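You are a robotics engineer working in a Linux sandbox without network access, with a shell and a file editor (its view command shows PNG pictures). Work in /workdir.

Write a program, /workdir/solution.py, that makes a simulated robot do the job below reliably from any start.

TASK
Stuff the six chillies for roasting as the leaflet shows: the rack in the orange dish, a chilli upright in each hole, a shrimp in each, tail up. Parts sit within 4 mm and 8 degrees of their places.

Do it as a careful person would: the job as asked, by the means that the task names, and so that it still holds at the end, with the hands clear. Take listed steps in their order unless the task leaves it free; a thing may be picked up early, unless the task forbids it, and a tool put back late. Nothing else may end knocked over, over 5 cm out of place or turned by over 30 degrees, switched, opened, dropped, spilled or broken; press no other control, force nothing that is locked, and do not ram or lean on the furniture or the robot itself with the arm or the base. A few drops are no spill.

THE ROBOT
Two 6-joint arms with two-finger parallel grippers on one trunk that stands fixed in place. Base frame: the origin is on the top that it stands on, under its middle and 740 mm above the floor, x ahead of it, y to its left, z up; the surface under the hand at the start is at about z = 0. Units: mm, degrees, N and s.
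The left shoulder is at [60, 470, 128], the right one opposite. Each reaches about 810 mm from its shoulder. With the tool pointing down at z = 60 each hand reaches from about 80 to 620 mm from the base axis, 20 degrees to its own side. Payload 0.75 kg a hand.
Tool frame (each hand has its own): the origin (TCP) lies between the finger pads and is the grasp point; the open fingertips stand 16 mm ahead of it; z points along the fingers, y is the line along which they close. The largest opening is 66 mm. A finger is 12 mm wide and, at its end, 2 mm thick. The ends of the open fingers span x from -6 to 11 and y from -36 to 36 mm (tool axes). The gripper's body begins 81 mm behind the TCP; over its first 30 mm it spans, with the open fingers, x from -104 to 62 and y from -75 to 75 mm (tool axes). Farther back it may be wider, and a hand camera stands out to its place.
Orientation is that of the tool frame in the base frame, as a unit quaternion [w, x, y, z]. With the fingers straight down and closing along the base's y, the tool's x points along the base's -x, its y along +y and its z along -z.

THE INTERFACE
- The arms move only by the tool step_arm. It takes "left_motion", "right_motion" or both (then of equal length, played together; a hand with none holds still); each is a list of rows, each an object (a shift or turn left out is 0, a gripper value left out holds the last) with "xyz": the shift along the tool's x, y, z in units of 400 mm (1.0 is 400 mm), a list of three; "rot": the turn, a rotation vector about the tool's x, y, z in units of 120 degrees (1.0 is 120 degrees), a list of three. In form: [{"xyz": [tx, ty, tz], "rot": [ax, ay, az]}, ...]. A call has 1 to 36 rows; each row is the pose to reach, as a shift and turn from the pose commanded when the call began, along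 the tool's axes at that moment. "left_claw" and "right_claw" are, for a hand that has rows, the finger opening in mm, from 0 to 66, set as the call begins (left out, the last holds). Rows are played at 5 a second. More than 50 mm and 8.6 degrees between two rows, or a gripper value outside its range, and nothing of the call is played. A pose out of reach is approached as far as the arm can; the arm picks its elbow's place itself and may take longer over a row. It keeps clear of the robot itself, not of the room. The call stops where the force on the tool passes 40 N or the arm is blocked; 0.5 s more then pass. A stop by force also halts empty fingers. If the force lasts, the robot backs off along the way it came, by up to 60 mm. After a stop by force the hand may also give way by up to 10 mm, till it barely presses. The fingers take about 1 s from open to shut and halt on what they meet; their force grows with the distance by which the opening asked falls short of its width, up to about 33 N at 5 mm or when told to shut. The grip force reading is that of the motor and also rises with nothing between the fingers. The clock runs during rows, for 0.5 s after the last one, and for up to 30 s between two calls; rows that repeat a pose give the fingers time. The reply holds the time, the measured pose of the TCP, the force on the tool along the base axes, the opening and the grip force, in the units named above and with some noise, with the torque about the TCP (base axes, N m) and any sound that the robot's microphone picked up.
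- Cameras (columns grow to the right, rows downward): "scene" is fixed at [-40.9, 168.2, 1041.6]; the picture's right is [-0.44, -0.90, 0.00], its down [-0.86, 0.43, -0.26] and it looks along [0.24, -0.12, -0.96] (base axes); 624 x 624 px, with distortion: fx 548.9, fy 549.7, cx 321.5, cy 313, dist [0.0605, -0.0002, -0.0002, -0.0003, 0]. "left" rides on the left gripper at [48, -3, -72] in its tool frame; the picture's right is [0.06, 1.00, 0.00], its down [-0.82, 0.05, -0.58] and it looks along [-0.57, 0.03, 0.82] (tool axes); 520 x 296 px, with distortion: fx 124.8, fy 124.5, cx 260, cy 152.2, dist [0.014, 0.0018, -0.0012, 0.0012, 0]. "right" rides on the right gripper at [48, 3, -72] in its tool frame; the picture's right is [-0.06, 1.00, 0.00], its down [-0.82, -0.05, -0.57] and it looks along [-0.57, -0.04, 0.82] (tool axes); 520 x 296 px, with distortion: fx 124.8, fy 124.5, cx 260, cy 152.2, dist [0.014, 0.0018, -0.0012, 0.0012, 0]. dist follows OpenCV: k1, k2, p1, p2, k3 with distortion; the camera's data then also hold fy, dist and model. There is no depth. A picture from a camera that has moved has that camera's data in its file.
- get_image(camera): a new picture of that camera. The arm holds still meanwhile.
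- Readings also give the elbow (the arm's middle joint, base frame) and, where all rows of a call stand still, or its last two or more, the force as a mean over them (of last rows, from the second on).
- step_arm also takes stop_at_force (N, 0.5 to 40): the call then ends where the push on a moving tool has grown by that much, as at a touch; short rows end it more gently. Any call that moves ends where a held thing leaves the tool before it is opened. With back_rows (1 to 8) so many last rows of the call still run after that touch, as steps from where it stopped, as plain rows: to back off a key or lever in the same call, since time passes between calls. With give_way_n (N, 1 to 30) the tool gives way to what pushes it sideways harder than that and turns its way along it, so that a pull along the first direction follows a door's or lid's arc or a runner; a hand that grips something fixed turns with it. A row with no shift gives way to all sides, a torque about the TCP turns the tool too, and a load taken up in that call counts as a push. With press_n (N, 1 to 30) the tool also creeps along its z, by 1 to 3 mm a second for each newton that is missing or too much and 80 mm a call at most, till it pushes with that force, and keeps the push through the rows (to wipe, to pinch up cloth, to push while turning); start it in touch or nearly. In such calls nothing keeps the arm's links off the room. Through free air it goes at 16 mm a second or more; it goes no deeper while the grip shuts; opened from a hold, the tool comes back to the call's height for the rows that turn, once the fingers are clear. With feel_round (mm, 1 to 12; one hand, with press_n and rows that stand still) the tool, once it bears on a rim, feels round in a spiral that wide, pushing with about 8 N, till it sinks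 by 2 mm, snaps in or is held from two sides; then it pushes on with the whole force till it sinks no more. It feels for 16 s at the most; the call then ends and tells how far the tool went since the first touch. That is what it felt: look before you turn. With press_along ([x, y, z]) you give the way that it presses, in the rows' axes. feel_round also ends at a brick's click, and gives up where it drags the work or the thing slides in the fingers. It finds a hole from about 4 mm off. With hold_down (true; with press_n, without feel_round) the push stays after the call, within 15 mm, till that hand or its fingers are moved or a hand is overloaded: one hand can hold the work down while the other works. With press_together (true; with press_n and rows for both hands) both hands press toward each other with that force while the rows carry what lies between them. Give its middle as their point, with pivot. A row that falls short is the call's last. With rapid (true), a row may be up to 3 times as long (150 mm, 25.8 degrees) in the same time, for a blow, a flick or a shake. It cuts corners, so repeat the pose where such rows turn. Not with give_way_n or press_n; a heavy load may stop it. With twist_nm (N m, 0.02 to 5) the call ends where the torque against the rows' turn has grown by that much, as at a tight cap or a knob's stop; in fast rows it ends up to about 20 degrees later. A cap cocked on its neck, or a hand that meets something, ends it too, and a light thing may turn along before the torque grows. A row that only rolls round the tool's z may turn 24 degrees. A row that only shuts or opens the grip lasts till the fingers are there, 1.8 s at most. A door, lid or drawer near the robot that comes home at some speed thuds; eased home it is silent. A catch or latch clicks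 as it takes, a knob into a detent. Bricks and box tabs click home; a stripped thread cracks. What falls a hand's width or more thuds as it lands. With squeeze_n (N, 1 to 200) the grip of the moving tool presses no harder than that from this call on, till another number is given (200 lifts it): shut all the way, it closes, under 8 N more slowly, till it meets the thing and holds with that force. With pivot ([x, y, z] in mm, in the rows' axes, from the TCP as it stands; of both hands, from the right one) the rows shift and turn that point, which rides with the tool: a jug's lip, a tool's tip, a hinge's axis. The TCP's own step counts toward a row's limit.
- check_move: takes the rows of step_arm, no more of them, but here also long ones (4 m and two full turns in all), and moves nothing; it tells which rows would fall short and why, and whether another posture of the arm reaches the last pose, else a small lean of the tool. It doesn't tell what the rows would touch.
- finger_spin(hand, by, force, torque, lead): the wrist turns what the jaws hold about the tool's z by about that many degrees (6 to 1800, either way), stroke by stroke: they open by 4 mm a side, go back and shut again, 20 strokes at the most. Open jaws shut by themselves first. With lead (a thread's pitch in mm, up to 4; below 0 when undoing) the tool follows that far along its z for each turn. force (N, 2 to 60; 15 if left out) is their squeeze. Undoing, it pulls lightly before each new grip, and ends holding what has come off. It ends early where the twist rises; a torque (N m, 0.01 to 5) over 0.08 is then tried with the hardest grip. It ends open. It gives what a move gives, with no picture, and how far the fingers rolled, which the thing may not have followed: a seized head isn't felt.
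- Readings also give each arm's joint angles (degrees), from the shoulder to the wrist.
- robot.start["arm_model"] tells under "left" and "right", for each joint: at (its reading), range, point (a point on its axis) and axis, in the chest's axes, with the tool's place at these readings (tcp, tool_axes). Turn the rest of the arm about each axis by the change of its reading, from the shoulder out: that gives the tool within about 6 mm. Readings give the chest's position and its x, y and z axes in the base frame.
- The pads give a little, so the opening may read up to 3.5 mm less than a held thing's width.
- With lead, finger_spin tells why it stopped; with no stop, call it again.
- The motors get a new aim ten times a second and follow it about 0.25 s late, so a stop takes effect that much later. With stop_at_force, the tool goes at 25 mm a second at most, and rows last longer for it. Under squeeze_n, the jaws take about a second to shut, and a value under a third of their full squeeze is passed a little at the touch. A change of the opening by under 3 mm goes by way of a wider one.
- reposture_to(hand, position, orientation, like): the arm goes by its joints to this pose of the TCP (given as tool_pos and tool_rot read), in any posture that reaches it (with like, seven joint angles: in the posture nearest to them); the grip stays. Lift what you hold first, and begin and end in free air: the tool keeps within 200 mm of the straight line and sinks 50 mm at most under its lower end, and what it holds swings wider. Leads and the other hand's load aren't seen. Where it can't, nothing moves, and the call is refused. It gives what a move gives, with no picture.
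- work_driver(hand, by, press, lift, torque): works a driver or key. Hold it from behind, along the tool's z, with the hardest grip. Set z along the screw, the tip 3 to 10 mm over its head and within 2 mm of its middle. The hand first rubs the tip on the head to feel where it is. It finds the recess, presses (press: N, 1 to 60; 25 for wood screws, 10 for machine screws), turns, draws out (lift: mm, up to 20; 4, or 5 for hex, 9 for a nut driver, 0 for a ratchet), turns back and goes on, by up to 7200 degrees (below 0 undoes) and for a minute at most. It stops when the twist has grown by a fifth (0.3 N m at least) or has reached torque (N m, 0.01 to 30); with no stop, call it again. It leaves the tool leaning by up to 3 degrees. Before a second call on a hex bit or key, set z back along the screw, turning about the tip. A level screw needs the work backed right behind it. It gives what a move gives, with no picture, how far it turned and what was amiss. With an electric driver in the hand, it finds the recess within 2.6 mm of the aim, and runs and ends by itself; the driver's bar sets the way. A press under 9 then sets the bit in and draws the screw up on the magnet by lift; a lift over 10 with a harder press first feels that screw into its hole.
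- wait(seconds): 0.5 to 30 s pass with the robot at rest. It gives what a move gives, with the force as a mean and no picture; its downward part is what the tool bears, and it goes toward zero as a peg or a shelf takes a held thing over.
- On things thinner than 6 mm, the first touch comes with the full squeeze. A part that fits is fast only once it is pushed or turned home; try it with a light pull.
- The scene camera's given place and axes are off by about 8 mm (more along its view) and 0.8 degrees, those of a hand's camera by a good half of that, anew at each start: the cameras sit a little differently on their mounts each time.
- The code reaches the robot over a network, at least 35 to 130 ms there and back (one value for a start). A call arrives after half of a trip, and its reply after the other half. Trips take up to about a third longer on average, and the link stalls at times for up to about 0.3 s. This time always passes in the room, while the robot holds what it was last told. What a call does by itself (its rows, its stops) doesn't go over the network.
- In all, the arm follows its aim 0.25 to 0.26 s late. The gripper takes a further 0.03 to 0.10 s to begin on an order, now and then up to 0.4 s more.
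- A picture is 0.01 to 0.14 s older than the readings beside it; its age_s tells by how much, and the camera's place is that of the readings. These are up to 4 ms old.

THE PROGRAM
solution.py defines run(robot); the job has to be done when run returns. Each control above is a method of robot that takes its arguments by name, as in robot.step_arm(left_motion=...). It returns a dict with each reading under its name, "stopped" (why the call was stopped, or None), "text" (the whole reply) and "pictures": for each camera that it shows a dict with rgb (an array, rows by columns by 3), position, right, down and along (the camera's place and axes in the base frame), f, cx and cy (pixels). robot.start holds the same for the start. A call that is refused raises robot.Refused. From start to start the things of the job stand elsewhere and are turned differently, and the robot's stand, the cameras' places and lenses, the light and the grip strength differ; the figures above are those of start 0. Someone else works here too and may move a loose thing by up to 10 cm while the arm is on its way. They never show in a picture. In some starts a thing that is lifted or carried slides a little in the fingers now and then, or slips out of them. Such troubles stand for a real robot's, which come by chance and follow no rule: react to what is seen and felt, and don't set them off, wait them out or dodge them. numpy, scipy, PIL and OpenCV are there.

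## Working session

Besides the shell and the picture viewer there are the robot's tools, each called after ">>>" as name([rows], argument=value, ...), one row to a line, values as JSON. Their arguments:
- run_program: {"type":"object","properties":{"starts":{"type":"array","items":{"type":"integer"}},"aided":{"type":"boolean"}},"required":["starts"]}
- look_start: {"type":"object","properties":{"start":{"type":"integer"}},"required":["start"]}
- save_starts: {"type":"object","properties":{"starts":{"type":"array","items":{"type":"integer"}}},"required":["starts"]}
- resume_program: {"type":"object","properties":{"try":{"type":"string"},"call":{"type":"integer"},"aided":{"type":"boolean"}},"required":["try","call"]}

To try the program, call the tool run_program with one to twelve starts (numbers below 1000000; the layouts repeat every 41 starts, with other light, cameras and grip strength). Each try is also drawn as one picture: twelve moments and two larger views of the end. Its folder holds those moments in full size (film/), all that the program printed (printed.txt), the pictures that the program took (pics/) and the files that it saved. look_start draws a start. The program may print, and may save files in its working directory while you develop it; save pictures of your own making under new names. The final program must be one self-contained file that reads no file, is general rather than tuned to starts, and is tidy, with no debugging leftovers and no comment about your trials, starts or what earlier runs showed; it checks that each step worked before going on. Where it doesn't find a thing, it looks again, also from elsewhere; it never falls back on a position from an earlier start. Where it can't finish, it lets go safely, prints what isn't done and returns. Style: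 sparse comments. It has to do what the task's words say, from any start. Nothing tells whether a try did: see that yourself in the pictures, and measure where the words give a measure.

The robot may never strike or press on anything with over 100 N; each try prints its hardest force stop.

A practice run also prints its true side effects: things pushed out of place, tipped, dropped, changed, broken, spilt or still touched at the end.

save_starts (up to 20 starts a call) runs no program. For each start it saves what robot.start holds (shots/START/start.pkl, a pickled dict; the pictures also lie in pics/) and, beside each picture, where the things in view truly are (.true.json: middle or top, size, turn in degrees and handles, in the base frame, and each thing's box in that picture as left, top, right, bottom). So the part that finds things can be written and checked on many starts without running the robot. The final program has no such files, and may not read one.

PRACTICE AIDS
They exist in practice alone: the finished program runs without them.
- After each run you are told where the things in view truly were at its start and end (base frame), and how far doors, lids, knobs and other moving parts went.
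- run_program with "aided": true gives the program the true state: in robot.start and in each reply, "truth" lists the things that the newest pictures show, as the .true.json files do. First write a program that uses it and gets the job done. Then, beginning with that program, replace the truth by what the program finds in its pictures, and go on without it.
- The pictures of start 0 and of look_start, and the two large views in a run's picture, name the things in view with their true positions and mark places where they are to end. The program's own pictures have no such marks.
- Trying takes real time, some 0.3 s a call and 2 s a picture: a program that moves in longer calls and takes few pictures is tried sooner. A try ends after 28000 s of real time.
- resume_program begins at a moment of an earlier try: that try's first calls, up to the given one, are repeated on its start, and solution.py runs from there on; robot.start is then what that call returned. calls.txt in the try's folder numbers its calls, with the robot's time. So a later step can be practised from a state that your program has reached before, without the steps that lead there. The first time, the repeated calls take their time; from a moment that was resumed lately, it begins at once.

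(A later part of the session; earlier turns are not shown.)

>>> run_program(starts=[3,47,7,9,52,1], aided=true)

```text
start 3: the program ran to its end; ended at 799 s after 402 calls; force stops 0; side effects: none; picture: runs/026_start3/film.png
truly, at the start (base frame, mm): roasting dish middle [273.0, 72.0, 13.0], turned -105.0 degrees; chilli rack middle [442.0, 82.0, 35.0], turned -89.0 degrees; hollow chilli middle [184.0, 462.0, 21.0], turned -152.0 degrees; whole shrimp middle [268.0, -183.0, 16.0], turned -170.0 degrees; hollow chilli middle [174.0, 347.0, 21.0], turned -166.0 degrees; whole shrimp middle [271.0, -298.0, 16.0], turned 176.0 degrees; hollow chilli middle [258.0, 455.0, 21.0], turned -169.0 degrees; whole shrimp middle [342.0, -181.0, 16.0], turned 173.0 degrees; hollow chilli middle [247.0, 340.0, 21.0], turned -155.0 degrees; whole shrimp middle [345.0, -297.0, 16.0], turned -173.0 degrees; hollow chilli middle [332.0, 449.0, 21.0], turned -153.0 degrees; whole shrimp middle [416.0, -179.0, 16.0], turned -171.0 degrees; hollow chilli middle [321.0, 333.0, 21.0], turned -164.0 degrees; whole shrimp middle [419.0, -295.0, 16.0], turned 178.0 degrees; chilli board middle [253.0, 398.0, 4.0], turned -95.0 degrees; shrimp board middle [343.0, -239.0, 4.0], turned -88.0 degrees
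truly, at the end (base frame, mm): roasting dish middle [273.0, 72.0, 13.0], turned -105.0 degrees; chilli rack middle [273.0, 72.0, 39.0], turned -105.0 degrees; hollow chilli middle [184.0, 462.0, 21.0], turned -152.0 degrees; whole shrimp middle [268.0, -182.0, 16.0], turned -171.0 degrees; hollow chilli middle [302.0, 64.0, 40.0], turned -33.0 degrees; whole shrimp middle [324.0, 60.0, 67.0], turned -15.0 degrees; hollow chilli middle [258.0, 456.0, 21.0], turned -169.0 degrees; whole shrimp middle [342.0, -181.0, 16.0], turned 172.0 degrees; hollow chilli middle [247.0, 340.0, 21.0], turned -155.0 degrees; whole shrimp middle [345.0, -296.0, 16.0], turned -174.0 degrees; hollow chilli middle [332.0, 449.0, 21.0], turned -153.0 degrees; whole shrimp middle [416.0, -179.0, 16.0], turned -172.0 degrees; hollow chilli middle [321.0, 333.0, 21.0], turned -164.0 degrees; whole shrimp middle [419.0, -295.0, 16.0], turned 177.0 degrees; chilli board middle [253.0, 398.0, 4.0], turned -95.0 degrees; shrimp board middle [343.0, -238.0, 4.0], turned -89.0 degrees

start 47: the program ran to its end; ended at 777 s after 397 calls; force stops 0; side effects: none; picture: runs/026_start47/film.png
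truly, at the start (base frame, mm): roasting dish middle [266.0, 116.0, 13.0], turned -91.0 degrees; chilli rack middle [429.0, 90.0, 35.0], turned -78.0 degrees; hollow chilli middle [259.0, 504.0, 21.0], turned -159.0 degrees; whole shrimp middle [212.0, -125.0, 16.0], turned 165.0 degrees; hollow chilli middle [235.0, 391.0, 21.0], turned -173.0 degrees; whole shrimp middle [166.0, -231.0, 16.0], turned 151.0 degrees; hollow chilli middle [332.0, 489.0, 21.0], turned -176.0 degrees; whole shrimp middle [280.0, -154.0, 16.0], turned 148.0 degrees; hollow chilli middle [307.0, 375.0, 21.0], turned -162.0 degrees; whole shrimp middle [234.0, -260.0, 16.0], turned 162.0 degrees; hollow chilli middle [404.0, 473.0, 21.0], turned -160.0 degrees; whole shrimp middle [348.0, -183.0, 16.0], turned 164.0 degrees; hollow chilli middle [380.0, 360.0, 21.0], turned -171.0 degrees; whole shrimp middle [302.0, -290.0, 16.0], turned 153.0 degrees; shrimp board middle [257.0, -207.0, 4.0], turned -113.0 degrees; chilli leaflet middle [634.0, 68.0, 133.0], turned -90.0 degrees
truly, at the end (base frame, mm): roasting dish middle [266.0, 116.0, 13.0], turned -91.0 degrees; chilli rack middle [266.0, 116.0, 39.0], turned -91.0 degrees; hollow chilli middle [259.0, 504.0, 21.0], turned -159.0 degrees; whole shrimp middle [212.0, -125.0, 16.0], turned 165.0 degrees; hollow chilli middle [236.0, 117.0, 40.0], turned 18.0 degrees; whole shrimp middle [166.0, -231.0, 16.0], turned 151.0 degrees; hollow chilli middle [332.0, 489.0, 21.0], turned -176.0 degrees; whole shrimp middle [280.0, -154.0, 16.0], turned 148.0 degrees; hollow chilli middle [307.0, 375.0, 21.0], turned -162.0 degrees; whole shrimp middle [213.0, 119.0, 67.0], turned 179.0 degrees; hollow chilli middle [404.0, 473.0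, 21.0], turned -160.0 degrees; whole shrimp middle [348.0, -183.0, 16.0], turned 164.0 degrees; hollow chilli middle [380.0, 360.0, 21.0], turned -171.0 degrees; whole shrimp middle [302.0, -290.0, 16.0], turned 153.0 degrees; chilli board middle [320.0, 432.0, 4.0], turned -102.0 degrees; shrimp board middle [257.0, -207.0, 4.0], turned -113.0 degrees

start 7: the program ran to its end; ended at 783 s after 394 calls; force stops 0; side effects: none; picture: runs/026_start7/film.png
truly, at the start (base frame, mm): roasting dish middle [302.0, -41.0, 13.0], turned 91.0 degrees; chilli rack middle [450.0, -40.0, 35.0], turned -88.0 degrees; hollow chilli middle [278.0, 335.0, 21.0], turned -143.0 degrees; whole shrimp middle [284.0, -273.0, 16.0], turned 175.0 degrees; hollow chilli middle [288.0, 219.0, 21.0], turned -157.0 degrees; whole shrimp middle [258.0, -386.0, 16.0], turned 161.0 degrees; hollow chilli middle [352.0, 341.0, 21.0], turned -160.0 degrees; whole shrimp middle [356.0, -289.0, 16.0], turned 158.0 degrees; hollow chilli middle [361.0, 225.0, 21.0], turned -146.0 degrees; whole shrimp middle [331.0, -402.0, 16.0], turned 172.0 degrees; hollow chilli middle [426.0, 347.0, 21.0], turned -144.0 degrees; whole shrimp middle [429.0, -306.0, 16.0], turned 174.0 degrees; hollow chilli middle [435.0, 231.0, 21.0], turned -155.0 degrees; whole shrimp middle [403.0, -419.0, 16.0], turned 163.0 degrees; shrimp board middle [344.0, -346.0, 4.0], turned -103.0 degrees; chilli board middle [357.0, 283.0, 4.0], turned -85.0 degrees
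truly, at the end (base frame, mm): roasting dish middle [302.0, -41.0, 13.0], turned 91.0 degrees; chilli rack middle [302.0, -42.0, 39.0], turned -89.0 degrees; hollow chilli middle [278.0, 335.0, 21.0], turned -143.0 degrees; whole shrimp middle [284.0, -273.0, 16.0], turned 175.0 degrees; hollow chilli middle [288.0, 219.0, 21.0], turned -157.0 degrees; whole shrimp middle [248.0, -99.0, 66.0], turned -179.0 degrees; hollow chilli middle [273.0, -99.0, 40.0], turned -52.0 degrees; whole shrimp middle [356.0, -289.0, 16.0], turned 158.0 degrees; hollow chilli middle [361.0, 225.0, 21.0], turned -146.0 degrees; whole shrimp middle [331.0, -402.0, 16.0], turned 172.0 degrees; hollow chilli middle [426.0, 347.0, 21.0], turned -144.0 degrees; whole shrimp middle [429.0, -306.0, 16.0], turned 174.0 degrees; hollow chilli middle [435.0, 231.0, 21.0], turned -155.0 degrees; whole shrimp middle [403.0, -419.0, 16.0], turned 163.0 degrees; shrimp board middle [344.0, -346.0, 4.0], turned -103.0 degrees; chilli board middle [357.0, 283.0, 4.0], turned -85.0 degrees

start 9: the program ran to its end; ended at 801 s after 436 calls; force stops 0; side effects: none; picture: runs/026_start9/film.png
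truly, at the start (base frame, mm): roasting dish middle [211.0, -23.0, 13.0], turned -95.0 degrees; chilli rack middle [394.0, -25.0, 35.0], turned 91.0 degrees; hollow chilli middle [210.0, 354.0, 21.0], turned -159.0 degrees; whole shrimp middle [243.0, -268.0, 16.0], turned 179.0 degrees; hollow chilli middle [187.0, 240.0, 21.0], turned -173.0 degrees; whole shrimp middle [225.0, -383.0, 16.0], turned 165.0 degrees; hollow chilli middle [283.0, 339.0, 21.0], turned -176.0 degrees; whole shrimp middle [316.0, -280.0, 16.0], turned 162.0 degrees; hollow chilli middle [260.0, 226.0, 21.0], turned -162.0 degrees; whole shrimp middle [298.0, -394.0, 16.0], turned 176.0 degrees; hollow chilli middle [355.0, 325.0, 21.0], turned -160.0 degrees; whole shrimp middle [389.0, -292.0, 16.0], turned 178.0 degrees; hollow chilli middle [332.0, 211.0, 21.0], turned -171.0 degrees; whole shrimp middle [371.0, -406.0, 16.0], turned 167.0 degrees; chilli board middle [271.0, 283.0, 4.0], turned -101.0 degrees; shrimp board middle [307.0, -337.0, 4.0], turned -99.0 degrees
truly, at the end (base frame, mm): roasting dish middle [211.0, -23.0, 13.0], turned -95.0 degrees; chilli rack middle [211.0, -24.0, 39.0], turned 85.0 degrees; hollow chilli middle [210.0, 354.0, 21.0], turned -159.0 degrees; whole shrimp middle [243.0, -268.0, 16.0], turned 179.0 degrees; hollow chilli middle [187.0, 240.0, 21.0], turned -173.0 degrees; whole shrimp middle [225.0, -383.0, 16.0], turned 165.0 degrees; hollow chilli middle [181.0, -22.0, 40.0], turned -166.0 degrees; whole shrimp middle [316.0, -280.0, 16.0], turned 162.0 degrees; hollow chilli middle [260.0, 226.0, 21.0], turned -162.0 degrees; whole shrimp middle [157.0, -23.0, 66.0], turned 176.0 degrees; hollow chilli middle [355.0, 325.0, 21.0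], turned -160.0 degrees; whole shrimp middle [389.0, -292.0, 16.0], turned 178.0 degrees; hollow chilli middle [332.0, 211.0, 21.0], turned -171.0 degrees; whole shrimp middle [371.0, -406.0, 16.0], turned 167.0 degrees; shrimp board middle [307.0, -337.0, 4.0], turned -99.0 degrees; chilli board middle [271.0, 283.0, 4.0], turned -101.0 degrees

start 52: the program ran to its end; ended at 846 s after 452 calls; force stops 0; side effects: none; picture: runs/026_start52/film.png
truly, at the start (base frame, mm): roasting dish middle [247.0, 16.0, 13.0], turned -94.0 degrees; chilli rack middle [411.0, -13.0, 35.0], turned -100.0 degrees; hollow chilli middle [257.0, 344.0, 21.0], turned -138.0 degrees; whole shrimp middle [209.0, -256.0, 16.0], turned -174.0 degrees; hollow chilli middle [275.0, 229.0, 21.0], turned -152.0 degrees; whole shrimp middle [206.0, -372.0, 16.0], turned 172.0 degrees; hollow chilli middle [330.0, 355.0, 21.0], turned -155.0 degrees; whole shrimp middle [283.0, -258.0, 16.0], turned 169.0 degrees; hollow chilli middle [348.0, 241.0, 21.0], turned -141.0 degrees; whole shrimp middle [280.0, -374.0, 16.0], turned -177.0 degrees; hollow chilli middle [403.0, 367.0, 21.0], turned -139.0 degrees; whole shrimp middle [357.0, -260.0, 16.0], turned -175.0 degrees; hollow chilli middle [421.0, 252.0, 21.0], turned -150.0 degrees; whole shrimp middle [354.0, -376.0, 16.0], turned 174.0 degrees; chilli board middle [339.0, 298.0, 4.0], turned -81.0 degrees; shrimp board middle [281.0, -316.0, 4.0], turned -92.0 degrees
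truly, at the end (base frame, mm): roasting dish middle [247.0, 16.0, 13.0], turned -94.0 degrees; chilli rack middle [246.0, 16.0, 39.0], turned -93.0 degrees; hollow chilli middle [257.0, 344.0, 21.0], turned -138.0 degrees; whole shrimp middle [189.0, -37.0, 66.0], turned 179.0 degrees; hollow chilli middle [275.0, 229.0, 21.0], turned -152.0 degrees; whole shrimp middle [206.0, -371.0, 16.0], turned 172.0 degrees; hollow chilli middle [213.0, -39.0, 40.0], turned -128.0 degrees; whole shrimp middle [284.0, -258.0, 16.0], turned 169.0 degrees; hollow chilli middle [348.0, 241.0, 21.0], turned -141.0 degrees; whole shrimp middle [280.0, -374.0, 16.0], turned -177.0 degrees; hollow chilli middle [403.0, 367.0, 21.0], turned -139.0 degrees; whole shrimp middle [358.0, -260.0, 16.0], turned -175.0 degrees; hollow chilli middle [421.0, 252.0, 21.0], turned -150.0 degrees; whole shrimp middle [354.0, -376.0, 16.0], turned 174.0 degrees; chilli board middle [339.0, 298.0, 4.0], turned -81.0 degrees; shrimp board middle [282.0, -316.0, 4.0], turned -92.0 degrees

start 1: the program ran to its end; ended at 841 s after 420 calls; force stops 0; side effects: none; picture: runs/026_start1/film.png
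truly, at the start (base frame, mm): roasting dish middle [212.0, 68.0, 13.0], turned 67.0 degrees; chilli rack middle [395.0, 74.0, 35.0], turned -91.0 degrees; hollow chilli middle [257.0, 452.0, 21.0], turned -160.0 degrees; whole shrimp middle [171.0, -213.0, 16.0], turned -163.0 degrees; hollow chilli middle [231.0, 339.0, 21.0], turned -174.0 degrees; whole shrimp middle [189.0, -328.0, 16.0], turned -177.0 degrees; hollow chilli middle [329.0, 435.0, 21.0], turned -177.0 degrees; whole shrimp middle [244.0, -202.0, 16.0], turned -180.0 degrees; hollow chilli middle [303.0, 322.0, 21.0], turned -163.0 degrees; whole shrimp middle [262.0, -316.0, 16.0], turned -166.0 degrees; hollow chilli middle [401.0, 418.0, 21.0], turned -161.0 degrees; whole shrimp middle [317.0, -190.0, 16.0], turned -164.0 degrees; hollow chilli middle [375.0, 305.0, 21.0], turned -172.0 degrees; whole shrimp middle [335.0, -305.0, 16.0], turned -175.0 degrees; chilli board middle [316.0, 378.0, 4.0], turned -103.0 degrees; chilli leaflet middle [575.0, 70.0, 133.0], turned -90.0 degrees
truly, at the end (base frame, mm): roasting dish middle [212.0, 68.0, 13.0], turned 67.0 degrees; chilli rack middle [212.0, 68.0, 39.0], turned -114.0 degrees; hollow chilli middle [257.0, 452.0, 21.0], turned -160.0 degrees; whole shrimp middle [170.0, -213.0, 16.0], turned -163.0 degrees; hollow chilli middle [239.0, 56.0, 40.0], turned -42.0 degrees; whole shrimp middle [189.0, -328.0, 16.0], turned -177.0 degrees; hollow chilli middle [329.0, 435.0, 21.0], turned -177.0 degrees; whole shrimp middle [243.0, -202.0, 16.0], turned -180.0 degrees; hollow chilli middle [303.0, 322.0, 21.0], turned -163.0 degrees; whole shrimp middle [262.0, -316.0, 16.0], turned -166.0 degrees; hollow chilli middle [401.0,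 418.0, 21.0], turned -161.0 degrees; whole shrimp middle [316.0, -190.0, 16.0], turned -164.0 degrees; hollow chilli middle [375.0, 305.0, 21.0], turned -172.0 degrees; whole shrimp middle [260.0, 46.0, 67.0], turned -24.0 degrees; chilli board middle [316.0, 378.0, 4.0], turned -103.0 degrees; shrimp board middle [253.0, -259.0, 4.0], turned -81.0 degrees
```

```bash
cd /workdir; for s in 3 47 7 9 52 1; do echo == $s; cat runs/026_start$s/out.txt | sed 's/  */ /g; s/ z40//; s/\[ /[/g' | cut -c1-190; done
```

```text
== 3
hole 1 empty C t5 || C[1.8 -3.6]
dropped C t2 | S t16 spin12 out-1.8 sd-9.0 z72 || C[-2.5 -1.4] S[-15.6 -6.9 9.8] c[-1.2 9.2 2.4] r-5.7 h[2.9 -2.6 1.9]
'n',5,11,1,0.3 R0,-1,1 C t5 | S t5 spin1 out-2.1 sd2.2 z71 || C[1.4 -5.4] S[1.3 -4.2 1.8] c[-2.1 -1.5 2.1] r1.3 h[-0.2 -1.1 0.9]
'n',5,0,1,0.3 R0,-1,1 C t0 | S t7 spin0 out5.9 sd1.2 z68 || C[0.3 1.6] S[0.3 6.9 0.9] c[5.4 -0.9 -1.3] r5.3 h[0.5 -1. 1.1]
's',-2 R0,-1,0 C t3 | S t10 spin0 out6.4 sd2.3 z67 || C[1.5 3.3] S[3.1 9. 0.9] c[6.3 -1.8 -2.5] r5.7 h[0.2 -0.4 0.8]
'n',5,9,1,-0.7 R0,-1,0 C t5 | S t5 spin-2 out-2.8 sd2.7 z71 || C[2.4 -4.3] S[2.2 -4.2 -1.5] c[-2.4 -2.6 1.7] r0.1 h[-0.5 -0.7 0.6]
's',-2 R0,-1,0 C t5 | S t12 spin-2 out7.1 sd1.0 z66 || C[-0.6 4.4] S[-1.2 12.6 -1.8] c[6.6 -1. -3.8] r8.2 h[-1.5 -1.1 0.8]
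'n',5,9,0,0.3 R0,-1,0 C t6 | S t6 spin0 out-4.6 sd0.0 z72 || C[0. -7.3] S[-0.4 -6.9 0.2] c[-4. 0.2 2.3] r0.4 h[-0.3 -0.1 0.4]
'n',5,9,2,0.3 R0,-1,0 C t5 | S t5 spin0 out-1.1 sd1.2 z71 || C[1. -4.8] S[1.1 -4.5 0.3] c[-1.1 -0.7 2.2] r0.3 h[1. -0. 0.8]
's',-2 R0,-1,0 C t3 | S t10 spin1 out6.9 sd0.1 z67 || C[-0.1 4.1] S[-0.4 10.3 0.5] c[6.8 -0.1 -3.2] r6.2 h[-0.1 -0.5 0.6]
'n',4,9,1,0.3 R0,-1,0 C t6 | S t6 spin0 out-4.6 sd0.0 z72 || C[0.1 -7.2] S[0.3 -6.2 0.3] c[-3.6 -0.3 2.2] r1.0 h[-0.3 -0.2 0.5]
wait R0,-1,0 C t6 | S t6 spin0 out-4.6 sd0.0 z72 || C[0.1 -7.2] S[0.4 -6.1 0.6] c[-3.8 -0.2 2.4] r1.0 h[-0.5 -0.1 0.7]
misfit 1.8 [0.3 -1.3 0.5] R0,-1,0
nudged R2,0,1 C t3 | S t11 spin0 out3.5 sd-4.3 z68 || C[-2.9 0.6] S[-8. 6.5 0.8] c[4. 4.4 -1.6] r5.9 h[-0.5 -0.6 1. ]
misfit 3.1 [1.8 0.6 1. ] R2,0,1
nudged R0,0,0 C t0 | S t9 spin0 out5.4 sd-1.6 z68 || C[-0.2 1.9] S[-3.9 7.9 1.2] c[5.4 1.8 -1.9] r6.0 h[0. -0.7 1. ]
misfit 0.4 [0.1 0.2 -0.2] R0,0,0
nudged R0,0,0 C t1 | S t10 spin0 out5.4 sd-1.6 z67 || C[-0.1 2.2] S[-3.8 8.2 1. ] c[5.5 1.8 -2.2] r6.0 h[-0.1 -0.6 0.8]
misfit 0.7 [0.5 0.1 -0.2] R0,0,0
calls 403 t 798.8
== 47
hole 4 empty C t3 || C[-1.3 -1.9]
dropped C t3 | S t12 spin-141 out-32.0 sd-18.0 z69 || C[3.5 -3.3] S[-3. 14.6 -139.8] c[-32.2 -18.3 -0.6] r11.9 h[-4.3 -1.1 0.9]
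'n',5,9,1,0.3 R0,-1,0 C t5 | S t9 spin5 out-0.9 sd-4.2 z70 || C[2.8 -6.4] S[6.9 -1.3 3.1] c[-0.9 -5.2 0.2] r5.2 h[-0.6 -2. 0.2]
'n',5,9,1,0.3 R0,-1,0 C t5 | S t5 spin1 out-3.0 sd2.8 z71 || C[-1. -5.7] S[1.7 -4.7 0.8] c[-2.7 2.5 2.7] r0.9 h[-0.4 3.1 1.4]
's',-2 R0,-2,1 C t4 | S t11 spin0 out6.0 sd1.0 z67 || C[0.3 3. ] S[1. 11.3 0.7] c[5.8 1.5 -3.3] r8.3 h[-1.4 1.8 0.8]
'n',5,11,1,-0.7 R0,-2,1 C t4 | S t4 spin-1 out-1.0 sd-0.0 z71 || C[-0.5 -4.8] S[1.2 -4.6 1. ] c[-0.6 1.3 2. ] r0.2 h[1.5 1.7 0.6]
's',-2 R0,-2,1 C t3 | S t9 spin0 out7.0 sd-0.0 z67 || C[-0.4 3. ] S[-0.3 10.1 0. ] c[6.3 0.9 -2.9] r7.0 h[-0.3 0.7 0.7]
'n',5,9,0,0.3 R0,-2,1 C t3 | S t5 spin-1 out3.0 sd4.0 z69 || C[-2.8 -2.3] S[-4.3 2.6 -0.5] c[2.6 4.5 0.1] r5.0 h[0.4 2. 1.2]
'n',5,0,2,0.3 R0,-2,1 C t1 | S t9 spin0 out6.0 sd-0.0 z68 || C[-0.7 1.7] S[2.1 6.7 1.3] c[5.9 2.1 -2. ] r5.1 h[1.1 2.7 0.5]
's',-2 R0,-2,1 C t3 | S t11 spin1 out7.0 sd-0.0 z67 || C[0.4 3.1] S[2.2 8.6 1.6] c[6. 0.7 -2.9] r5.5 h[0.1 1.4 0.2]
'n',5,11,1,0.3 R0,-2,1 C t6 | S t6 spin-1 out-4.0 sd-1.0 z72 || C[-0.8 -7.6] S[0.7 -6.1 0.5] c[-4.4 0.1 2.7] r1.5 h[-1. 0.2 1.1]
wait R0,-2,1 C t6 | S t6 spin-1 out-4.0 sd-1.0 z72 || C[-0.7 -7.3] S[1.2 -6.6 1. ] c[-4.3 0.2 2.9] r0.7 h[-0.7 0.6 1.2]
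misfit 2.1 [-0.9 -1.3 0.5] R0,-2,1
nudged R3,0,2 C t6 | S t6 spin-1 out-5.0 sd0.3 z72 || C[-1.4 -7.5] S[1.4 -7.6 0.1] c[-4.6 0.7 3.3] r-0.0 h[-0.3 1.4 1.3]
misfit 4.2 [2.8 0.1 1.4] R3,0,2
nudged R0,0,0 C t3 | S t11 spin1 out6.0 sd-2.1 z67 || C[-0.1 2.6] S[1.9 8.5 -1.4] c[6.1 -2. -3.4] r5.9 h[0.4 -0.5 -0.3]
misfit 0.7 [-0.4 0.4 0.1] R0,0,0
nudged R0,0,0 C t3 | S t12 spin0 out6.0 sd-2.1 z67 || C[0. 2.7] S[1.5 9.1 -1.1] c[6. -2. -3.3] r6.4 h[-0.1 -0.8 -0. ]
misfit 0.8 [-0.5 0.3 0.2] R0,0,0
calls 398 t 776.8
== 7
hole 5 empty C t0 || C[-0.9 1.4]
dropped C t2 | S t12 spin-139 out-29.6 sd-18.6 z70 || C[3.4 -1.5] S[-8. 12.7 -137.6] c[-29.7 -18.5 0.2] r9.3 h[-4.4 -2.3 0.4]
'n',5,11,1,0.3 R0,-1,1 C t6 | S t6 spin0 out-4.0 sd-1.5 z72 || C[2.1 -7. ] S[-0.1 -6.8 -1.4] c[-3.8 -2.3 3.3] r0.2 h[-0.1 -1.7 1.5]
'n',5,0,1,0.3 R0,-1,1 C t6 | S t6 spin1 out-3.0 sd-0.5 z72 || C[2.3 -6.8] S[1. -4.9 -0.3] c[-3.6 -1. 3.1] r1.8 h[-0.9 -0. 1.8]
's',-2 R-1,-1,1 C t5 | S t12 spin1 out7.1 sd1.1 z66 || C[-1.2 3.7] S[-0.7 11.7 1.6] c[6.6 1.6 -3.6] r8.0 h[-0.8 0.5 0.7]
'n',5,9,1,-0.7 R-1,-1,1 C t1 | S t9 spin-2 out6.0 sd-1.8 z68 || C[0.4 1.5] S[2.5 9.8 -2.8] c[5.5 -2.1 -2. ] r8.3 h[-0.7 0.2 1.6]
's',-2 R-1,-1,1 C t2 | S t10 spin-2 out6.0 sd-1.8 z67 || C[0.9 2.4] S[2.1 10. -2.2] c[6.1 -2.2 -2.3] r7.6 h[-0.5 -0.2 1.3]
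'n',5,9,0,0.3 R-1,-1,1 C t6 | S t6 spin0 out-5.0 sd-0.4 z72 || C[0.5 -7.4] S[-0.2 -6. -0.7] c[-4.3 -0.7 3. ] r1.4 h[-1. -0.6 1.5]
'n',5,9,2,0.3 R-1,-1,1 C t0 | S t2 spin1 out5.0 sd0.2 z69 || C[0.5 1.1] S[-0.1 1.3 1.1] c[5.2 0.2 -0. ] r0.2 h[3.4 -0.2 0.5]
's',-2 R-1,-1,1 C t3 | S t5 spin1 out6.1 sd1.2 z68 || C[-0.4 2.6] S[-0.5 5.6 0.5] c[6.2 0.7 -1.4] r3.0 h[1.9 0.2 0.6]
'n',4,9,1,0.3 R-1,-1,1 C t0 | S t5 spin0 out6.0 sd-0.8 z69 || C[0.6 1.5] S[-0.8 4.2 -0.6] c[5.8 -0.8 -0.3] r2.7 h[2.3 -1. 1.2]
wait R-1,-1,1 C t0 | S t5 spin0 out6.0 sd-0.8 z69 || C[0.3 1.3] S[0.1 4.5 0.1] c[5.9 -0.4 -0.4] r3.1 h[2.3 -0.3 1.2]
misfit 1.5 [-0.3 -0.9 0.6] R-1,-1,1
nudged R2,2,1 C t3 | S t7 spin1 out2.9 sd-3.7 z70 || C[3.5 -2.1] S[5.5 1.8 1. ] c[3.6 -4. 0.8] r4.0 h[1.8 -0.8 1.5]
misfit 4.2 [2.4 2.2 0.9] R2,2,1
nudged R0,-1,0 C t5 | S t11 spin1 out7.0 sd0.1 z67 || C[-0.5 4. ] S[2.2 12.3 -0.1] c[7.2 -0.8 -2.8] r8.3 h[-0.7 0.4 1.7]
misfit 0.8 [-0. -0.6 0.3] R0,-1,0
nudged R0,-1,0 C t5 | S t11 spin0 out8.0 sd-1.0 z66 || C[-0.4 3.8] S[1.2 8.2 -0.1] c[7.4 -1.2 -3.7] r4.4 h[1.7 -0.5 -0.7]
misfit 0.2 [0. -0.2 0.1] R0,-1,0
calls 395 t 782.4
== 9
hole 4 empty C t6 || C[1. -5.6]
dropped C t5 | S t12 spin-107 out-30.1 sd-20.6 z67 || C[2. -6.5] S[13.6 0.6 -107.7] c[-29.3 -21.4 -2.7] r3.2 h[-1.1 -0.2 1.2]
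'n',5,9,1,0.3 R0,0,0 C t6 | S t6 spin0 out-3.8 sd-0.2 z72 || C[1.2 -7. ] S[0. -7.5 -1.7] c[-2.6 -1.5 2. ] r-0.5 h[1.5 -0.9 -0.2]
'n',5,9,1,0.3 R0,0,0 C t6 | S t6 spin2 out-6.1 sd2.6 z72 || C[0.3 -7.5] S[-1.6 -8. -0.2] c[-4.3 1. 1.8] r-0.5 h[-0. 0.1 -0.3]
's',-2 R1,-1,0 C t5 | S t14 spin1 out7.1 sd1.7 z65 || C[-0.2 3.8] S[-1.5 13.2 1.2] c[6.6 1.8 -4.5] r9.4 h[-1.6 0.5 0.4]
'n',5,11,1,-0.7 R0,-1,0 C t6 | S t6 spin1 out-4.8 sd-0.3 z72 || C[-0.1 -7.7] S[-2. -8. -1.9] c[-4.1 -0.8 2. ] r-0.3 h[0.3 -1.4 -0.1]
's',-2 R0,-1,0 C t5 | S t14 spin1 out7.2 sd-0.3 z66 || C[0.2 3.8] S[-0.4 12.2 0.2] c[6.8 -0.1 -4. ] r8.3 h[-0.9 -0.4 0.4]
'n',5,9,0,0.3 R0,-1,0 C t6 | S t6 spin1 out-5.8 sd-0.4 z72 || C[0.1 -8. ] S[-2.1 -8.6 -1.6] c[-4.4 -0.9 2. ] r-0.7 h[0.3 -1.7 -0.3]
'n',5,0,2,0.3 R0,-1,0 C t6 | S t6 spin3 out-5.1 sd2.7 z72 || C[-0.4 -7.5] S[-2.4 -6.8 0.3] c[-3.9 2.2 2. ] r0.6 h[-0.3 0.7 0.2]
's',-2 R0,-1,0 C t5 | S t13 spin3 out7.0 sd2.7 z66 || C[0.1 4. ] S[-0.6 12.6 2.4] c[7. 2.4 -4.1] r8.6 h[-1. 1.2 0.6]
'n',5,11,1,0.3 R0,-1,0 C t6 | S t6 spin1 out-5.1 sd2.7 z72 || C[-0. -7.7] S[-1.6 -7.2 -1.1] c[-3.9 1.5 2.3] r0.4 h[0. 0.9 0.3]
wait R0,-1,0 C t6 | S t6 spin1 out-5.1 sd2.7 z72 || C[-0.2 -7.7] S[-2. -7.3 -1.1] c[-3.9 1.6 2.2] r0.4 h[0.1 0.8 0.2]
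misfit 0.7 [-0.1 -0.5 0.3] R0,-1,0
nudged R4,1,1 C t6 | S t6 spin1 out-5.1 sd2.9 z72 || C[0.6 -7.3] S[-1.3 -6.8 0.1] c[-4. 1.6 2. ] r0.5 h[-0.4 0.9 0.2]
misfit 5.0 [3.5 1.2 1.1] R4,1,1
nudged R1,-2,0 C t4 | S t10 spin1 out4.8 sd4.5 z67 || C[-2.4 1.3] S[-2.2 10.8 0.4] c[5. 4.4 -3.4] r9.5 h[-1.8 2.8 0.6]
misfit 2.1 [0.5 -1.6 -0.4] R1,-2,0
nudged R0,-1,0 C t4 | S t12 spin1 out6.9 sd3.7 z66 || C[-1.9 2.8] S[-4.8 13.6 1.5] c[6.3 3.4 -3.6] r10.8 h[-2.1 0.1 1.6]
misfit 1.0 [-0.3 -0.9 0.1] R0,-1,0
calls 437 t 801.2
== 52
hole 5 empty C t5 || C[2.7 -3.2]
dropped C t5 | S t13 spin-171 out-37.5 sd-9.4 z69 || C[3.5 -4.6] S[3.2 17.8 -169.6] c[-38.6 -10.1 -0.2] r13.1 h[-2.6 -0.1 1.7]
'n',5,9,1,0.3 R0,1,1 C t1 | S t7 spin-1 out6.2 sd-2.1 z68 || C[1. 0.9] S[2. 5.5 -0.4] c[5.6 -2.4 -1.6] r4.5 h[1.5 -1.1 0.3]
'n',5,9,1,0.3 R0,1,1 C t6 | S t6 spin0 out-3.8 sd-1.7 z72 || C[-0.2 -7.4] S[1.5 -7.1 0.2] c[-4.3 -0.9 2.8] r0.3 h[-0.4 -0.1 0.9]
's',-2 R0,1,1 C t4 | S t13 spin4 out7.1 sd-0.1 z66 || C[0.5 3.2] S[1.4 10.2 3.7] c[5.9 0. -4.1] r7.1 h[-0.8 -0.6 -0.4]
'n',5,11,1,-0.7 R0,1,1 C t6 | S t6 spin-3 out-2.8 sd-1.6 z72 || C[0.5 -6.7] S[-0.7 -4.2 -2.7] c[-3.5 -1.6 1.8] r2.5 h[-1.4 -1.1 0.8]
's',-2 R0,2,1 C t5 | S t13 spin-3 out8.0 sd1.0 z66 || C[-0.2 4.5] S[-5.9 11.8 -2. ] c[7. 1.1 -3.9] r7.3 h[-0.7 -1.2 0.5]
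'n',5,9,0,0.3 R0,2,1 C t6 | S t6 spin-1 out-4.9 sd0.3 z72 || C[-0.2 -7.4] S[0.4 -7.6 -1.2] c[-4. 0.3 3.1] r-0.2 h[0.3 0.8 1. ]
'n',5,0,2,0.3 R0,2,1 C t4 | S t4 spin0 out-0.9 sd-0.5 z71 || C[-0.4 -4.6] S[-1. -5.4 -0.3] c[-0.3 -0.8 1.9] r-0.7 h[2.3 -1.3 0.2]
's',-2 R0,2,1 C t3 | S t10 spin3 out6.0 sd0.9 z67 || C[0.5 2.9] S[0.1 5.2 2.1] c[6.5 -0.6 -2.9] r2.3 h[2.5 -1.2 -1. ]
'n',5,11,1,0.3 R0,2,1 C t6 | S t6 spin2 out-2.8 sd-1.6 z72 || C[0.7 -6.2] S[0.4 -6.3 2.5] c[-3. -1.1 2.3] r-0.1 h[0.3 -1.5 0.5]
wait R0,2,1 C t6 | S t6 spin2 out-2.8 sd-1.6 z72 || C[0.6 -6.3] S[-0. -6.7 2.3] c[-2.9 -1.3 2.4] r-0.4 h[0.6 -1.9 0.5]
misfit 2.5 [-0.2 2.3 0.3] R0,2,1
nudged R3,1,2 C t6 | S t6 spin3 out-5.0 sd0.5 z72 || C[-0.4 -7.2] S[-2.1 -6.8 3.1] c[-4.1 -1. 2.4] r0.4 h[-0.4 -3.1 0.6]
misfit 4.5 [2.4 0.9 1.8] R3,1,2
nudged R2,0,2 C t0 | S t8 spin2 out5.1 sd-1.1 z68 || C[0.1 0.9] S[-0.6 7.4 1.2] c[5.3 -0.8 -1.7] r6.5 h[0.2 -1.6 0.9]
misfit 3.6 [1.9 0.4 1.5] R2,0,2
nudged R-1,0,1 C t5 | S t13 spin2 out7.1 sd-1.1 z66 || C[0.3 4.4] S[-2. 9.4 0.7] c[7. -1.5 -4.1] r5.0 h[0.6 -2.8 -0.6]
misfit 0.8 [-0.4 0.2 0.3] R-1,0,1
calls 453 t 846.0
== 1
hole 1 empty C t5 || C[-0.6 -4.3]
Setback: the right arm doesn't reach.
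dropped C t5 | S t17 spin69 out-18.3 sd-22.0 z70 || C[-3.7 -5.5] S[-11.9 -13.4 69. ] c[-18.5 21.7 0.8] r-10.9 h[2.3 3.3 1. ]
'n',5,9,1,0.3 R-1,0,0 C t6 | S t6 spin-1 out-4.1 sd1.3 z72 || C[-0.2 -6.7] S[-0.6 -5.9 0.1] c[-3.3 -1.2 2.1] r0.8 h[-0.2 -1.6 0.5]
'n',5,9,1,0.3 R-1,0,0 C t6 | S t6 spin-1 out-3.5 sd0.0 z72 || C[-0.1 -6.8] S[0.5 -5.9 -0. ] c[-3.1 0.2 2.1] r0.9 h[0. 0.4 0.5]
's',-2 R-2,0,0 C t5 | S t12 spin-1 out7.6 sd0.7 z66 || C[0.2 4. ] S[0.6 11.9 -0.5] c[7.2 -0.4 -3.6] r7.9 h[-0.5 0.1 0.7]
'n',5,11,1,-0.7 R-2,1,0 C t6 | S t6 spin-1 out-2.8 sd1.9 z72 || C[0.2 -6.7] S[0.9 -6.4 -0.2] c[-2.8 -0.5 2. ] r0.3 h[0.5 0.1 0.2]
's',-2 R-2,1,0 C t7 | S t14 spin0 out8.0 sd1.6 z65 || C[0.2 5.6] S[0.5 13.8 0.4] c[8. -1. -4.5] r8.2 h[-0.7 -0.9 0.7]
'n',5,9,0,0.3 R-3,1,0 C t6 | S t6 spin-1 out-3.1 sd0.9 z72 || C[0.1 -7.5] S[0.4 -6.4 0. ] c[-3.5 -0.4 2.2] r1.1 h[0. -0.1 0.4]
'n',5,0,2,0.3 R-3,1,0 C t6 | S t6 spin-1 out-2.8 sd1.9 z72 || C[0.6 -6.7] S[0.6 -6.1 -0.1] c[-2.3 -0.9 2.2] r0.6 h[0.8 -0.5 0.4]
's',-2 R-3,1,0 C t6 | S t13 spin0 out7.6 sd0.7 z66 || C[-0.5 4.9] S[-0.6 12.9 0.5] c[7.8 -0.4 -3.9] r8.0 h[-0.4 -1. 0.9]
'n',5,11,1,0.3 R-3,1,0 C t6 | S t6 spin-1 out-4.5 sd0.4 z72 || C[0. -7.5] S[-0.6 -6.4 0. ] c[-4.3 -0.2 2.1] r1.1 h[-0.9 -0.5 0.5]
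wait R-3,1,0 C t6 | S t6 spin-1 out-4.5 sd0.4 z72 || C[0. -7.5] S[0.5 -6.6 0.1] c[-4.3 0.4 2.1] r0.9 h[-0.7 0.6 0.4]
misfit 3.1 [-2.8 1. -0.1] R-3,1,0
nudged R2,1,1 C t5 | S t13 spin-3 out6.5 sd-1.1 z66 || C[-1.8 3.7] S[-1.5 14. -2.4] c[6.7 1.1 -3.7] r10.3 h[-2. 1. 1.5]
misfit 3.6 [2. 1.1 1.2] R2,1,1
nudged R0,0,0 C t2 | S t11 spin-1 out5.4 sd0.6 z67 || C[0.5 2.6] S[1.6 10.4 0.1] c[6.3 0.3 -3. ] r7.8 h[-0.4 1.2 0.8]
misfit 0.6 [-0.5 0. -0. ] R0,0,0
nudged R0,0,-1 C t3 | S t11 spin0 out5.8 sd0.6 z67 || C[0.8 2.8] S[1.5 11.5 0. ] c[6.5 -0.6 -3. ] r8.7 h[-0.9 0.2 1.2]
misfit 0.8 [-0.5 -0. -0.3] R0,0,-1
calls 421 t 840.6
```

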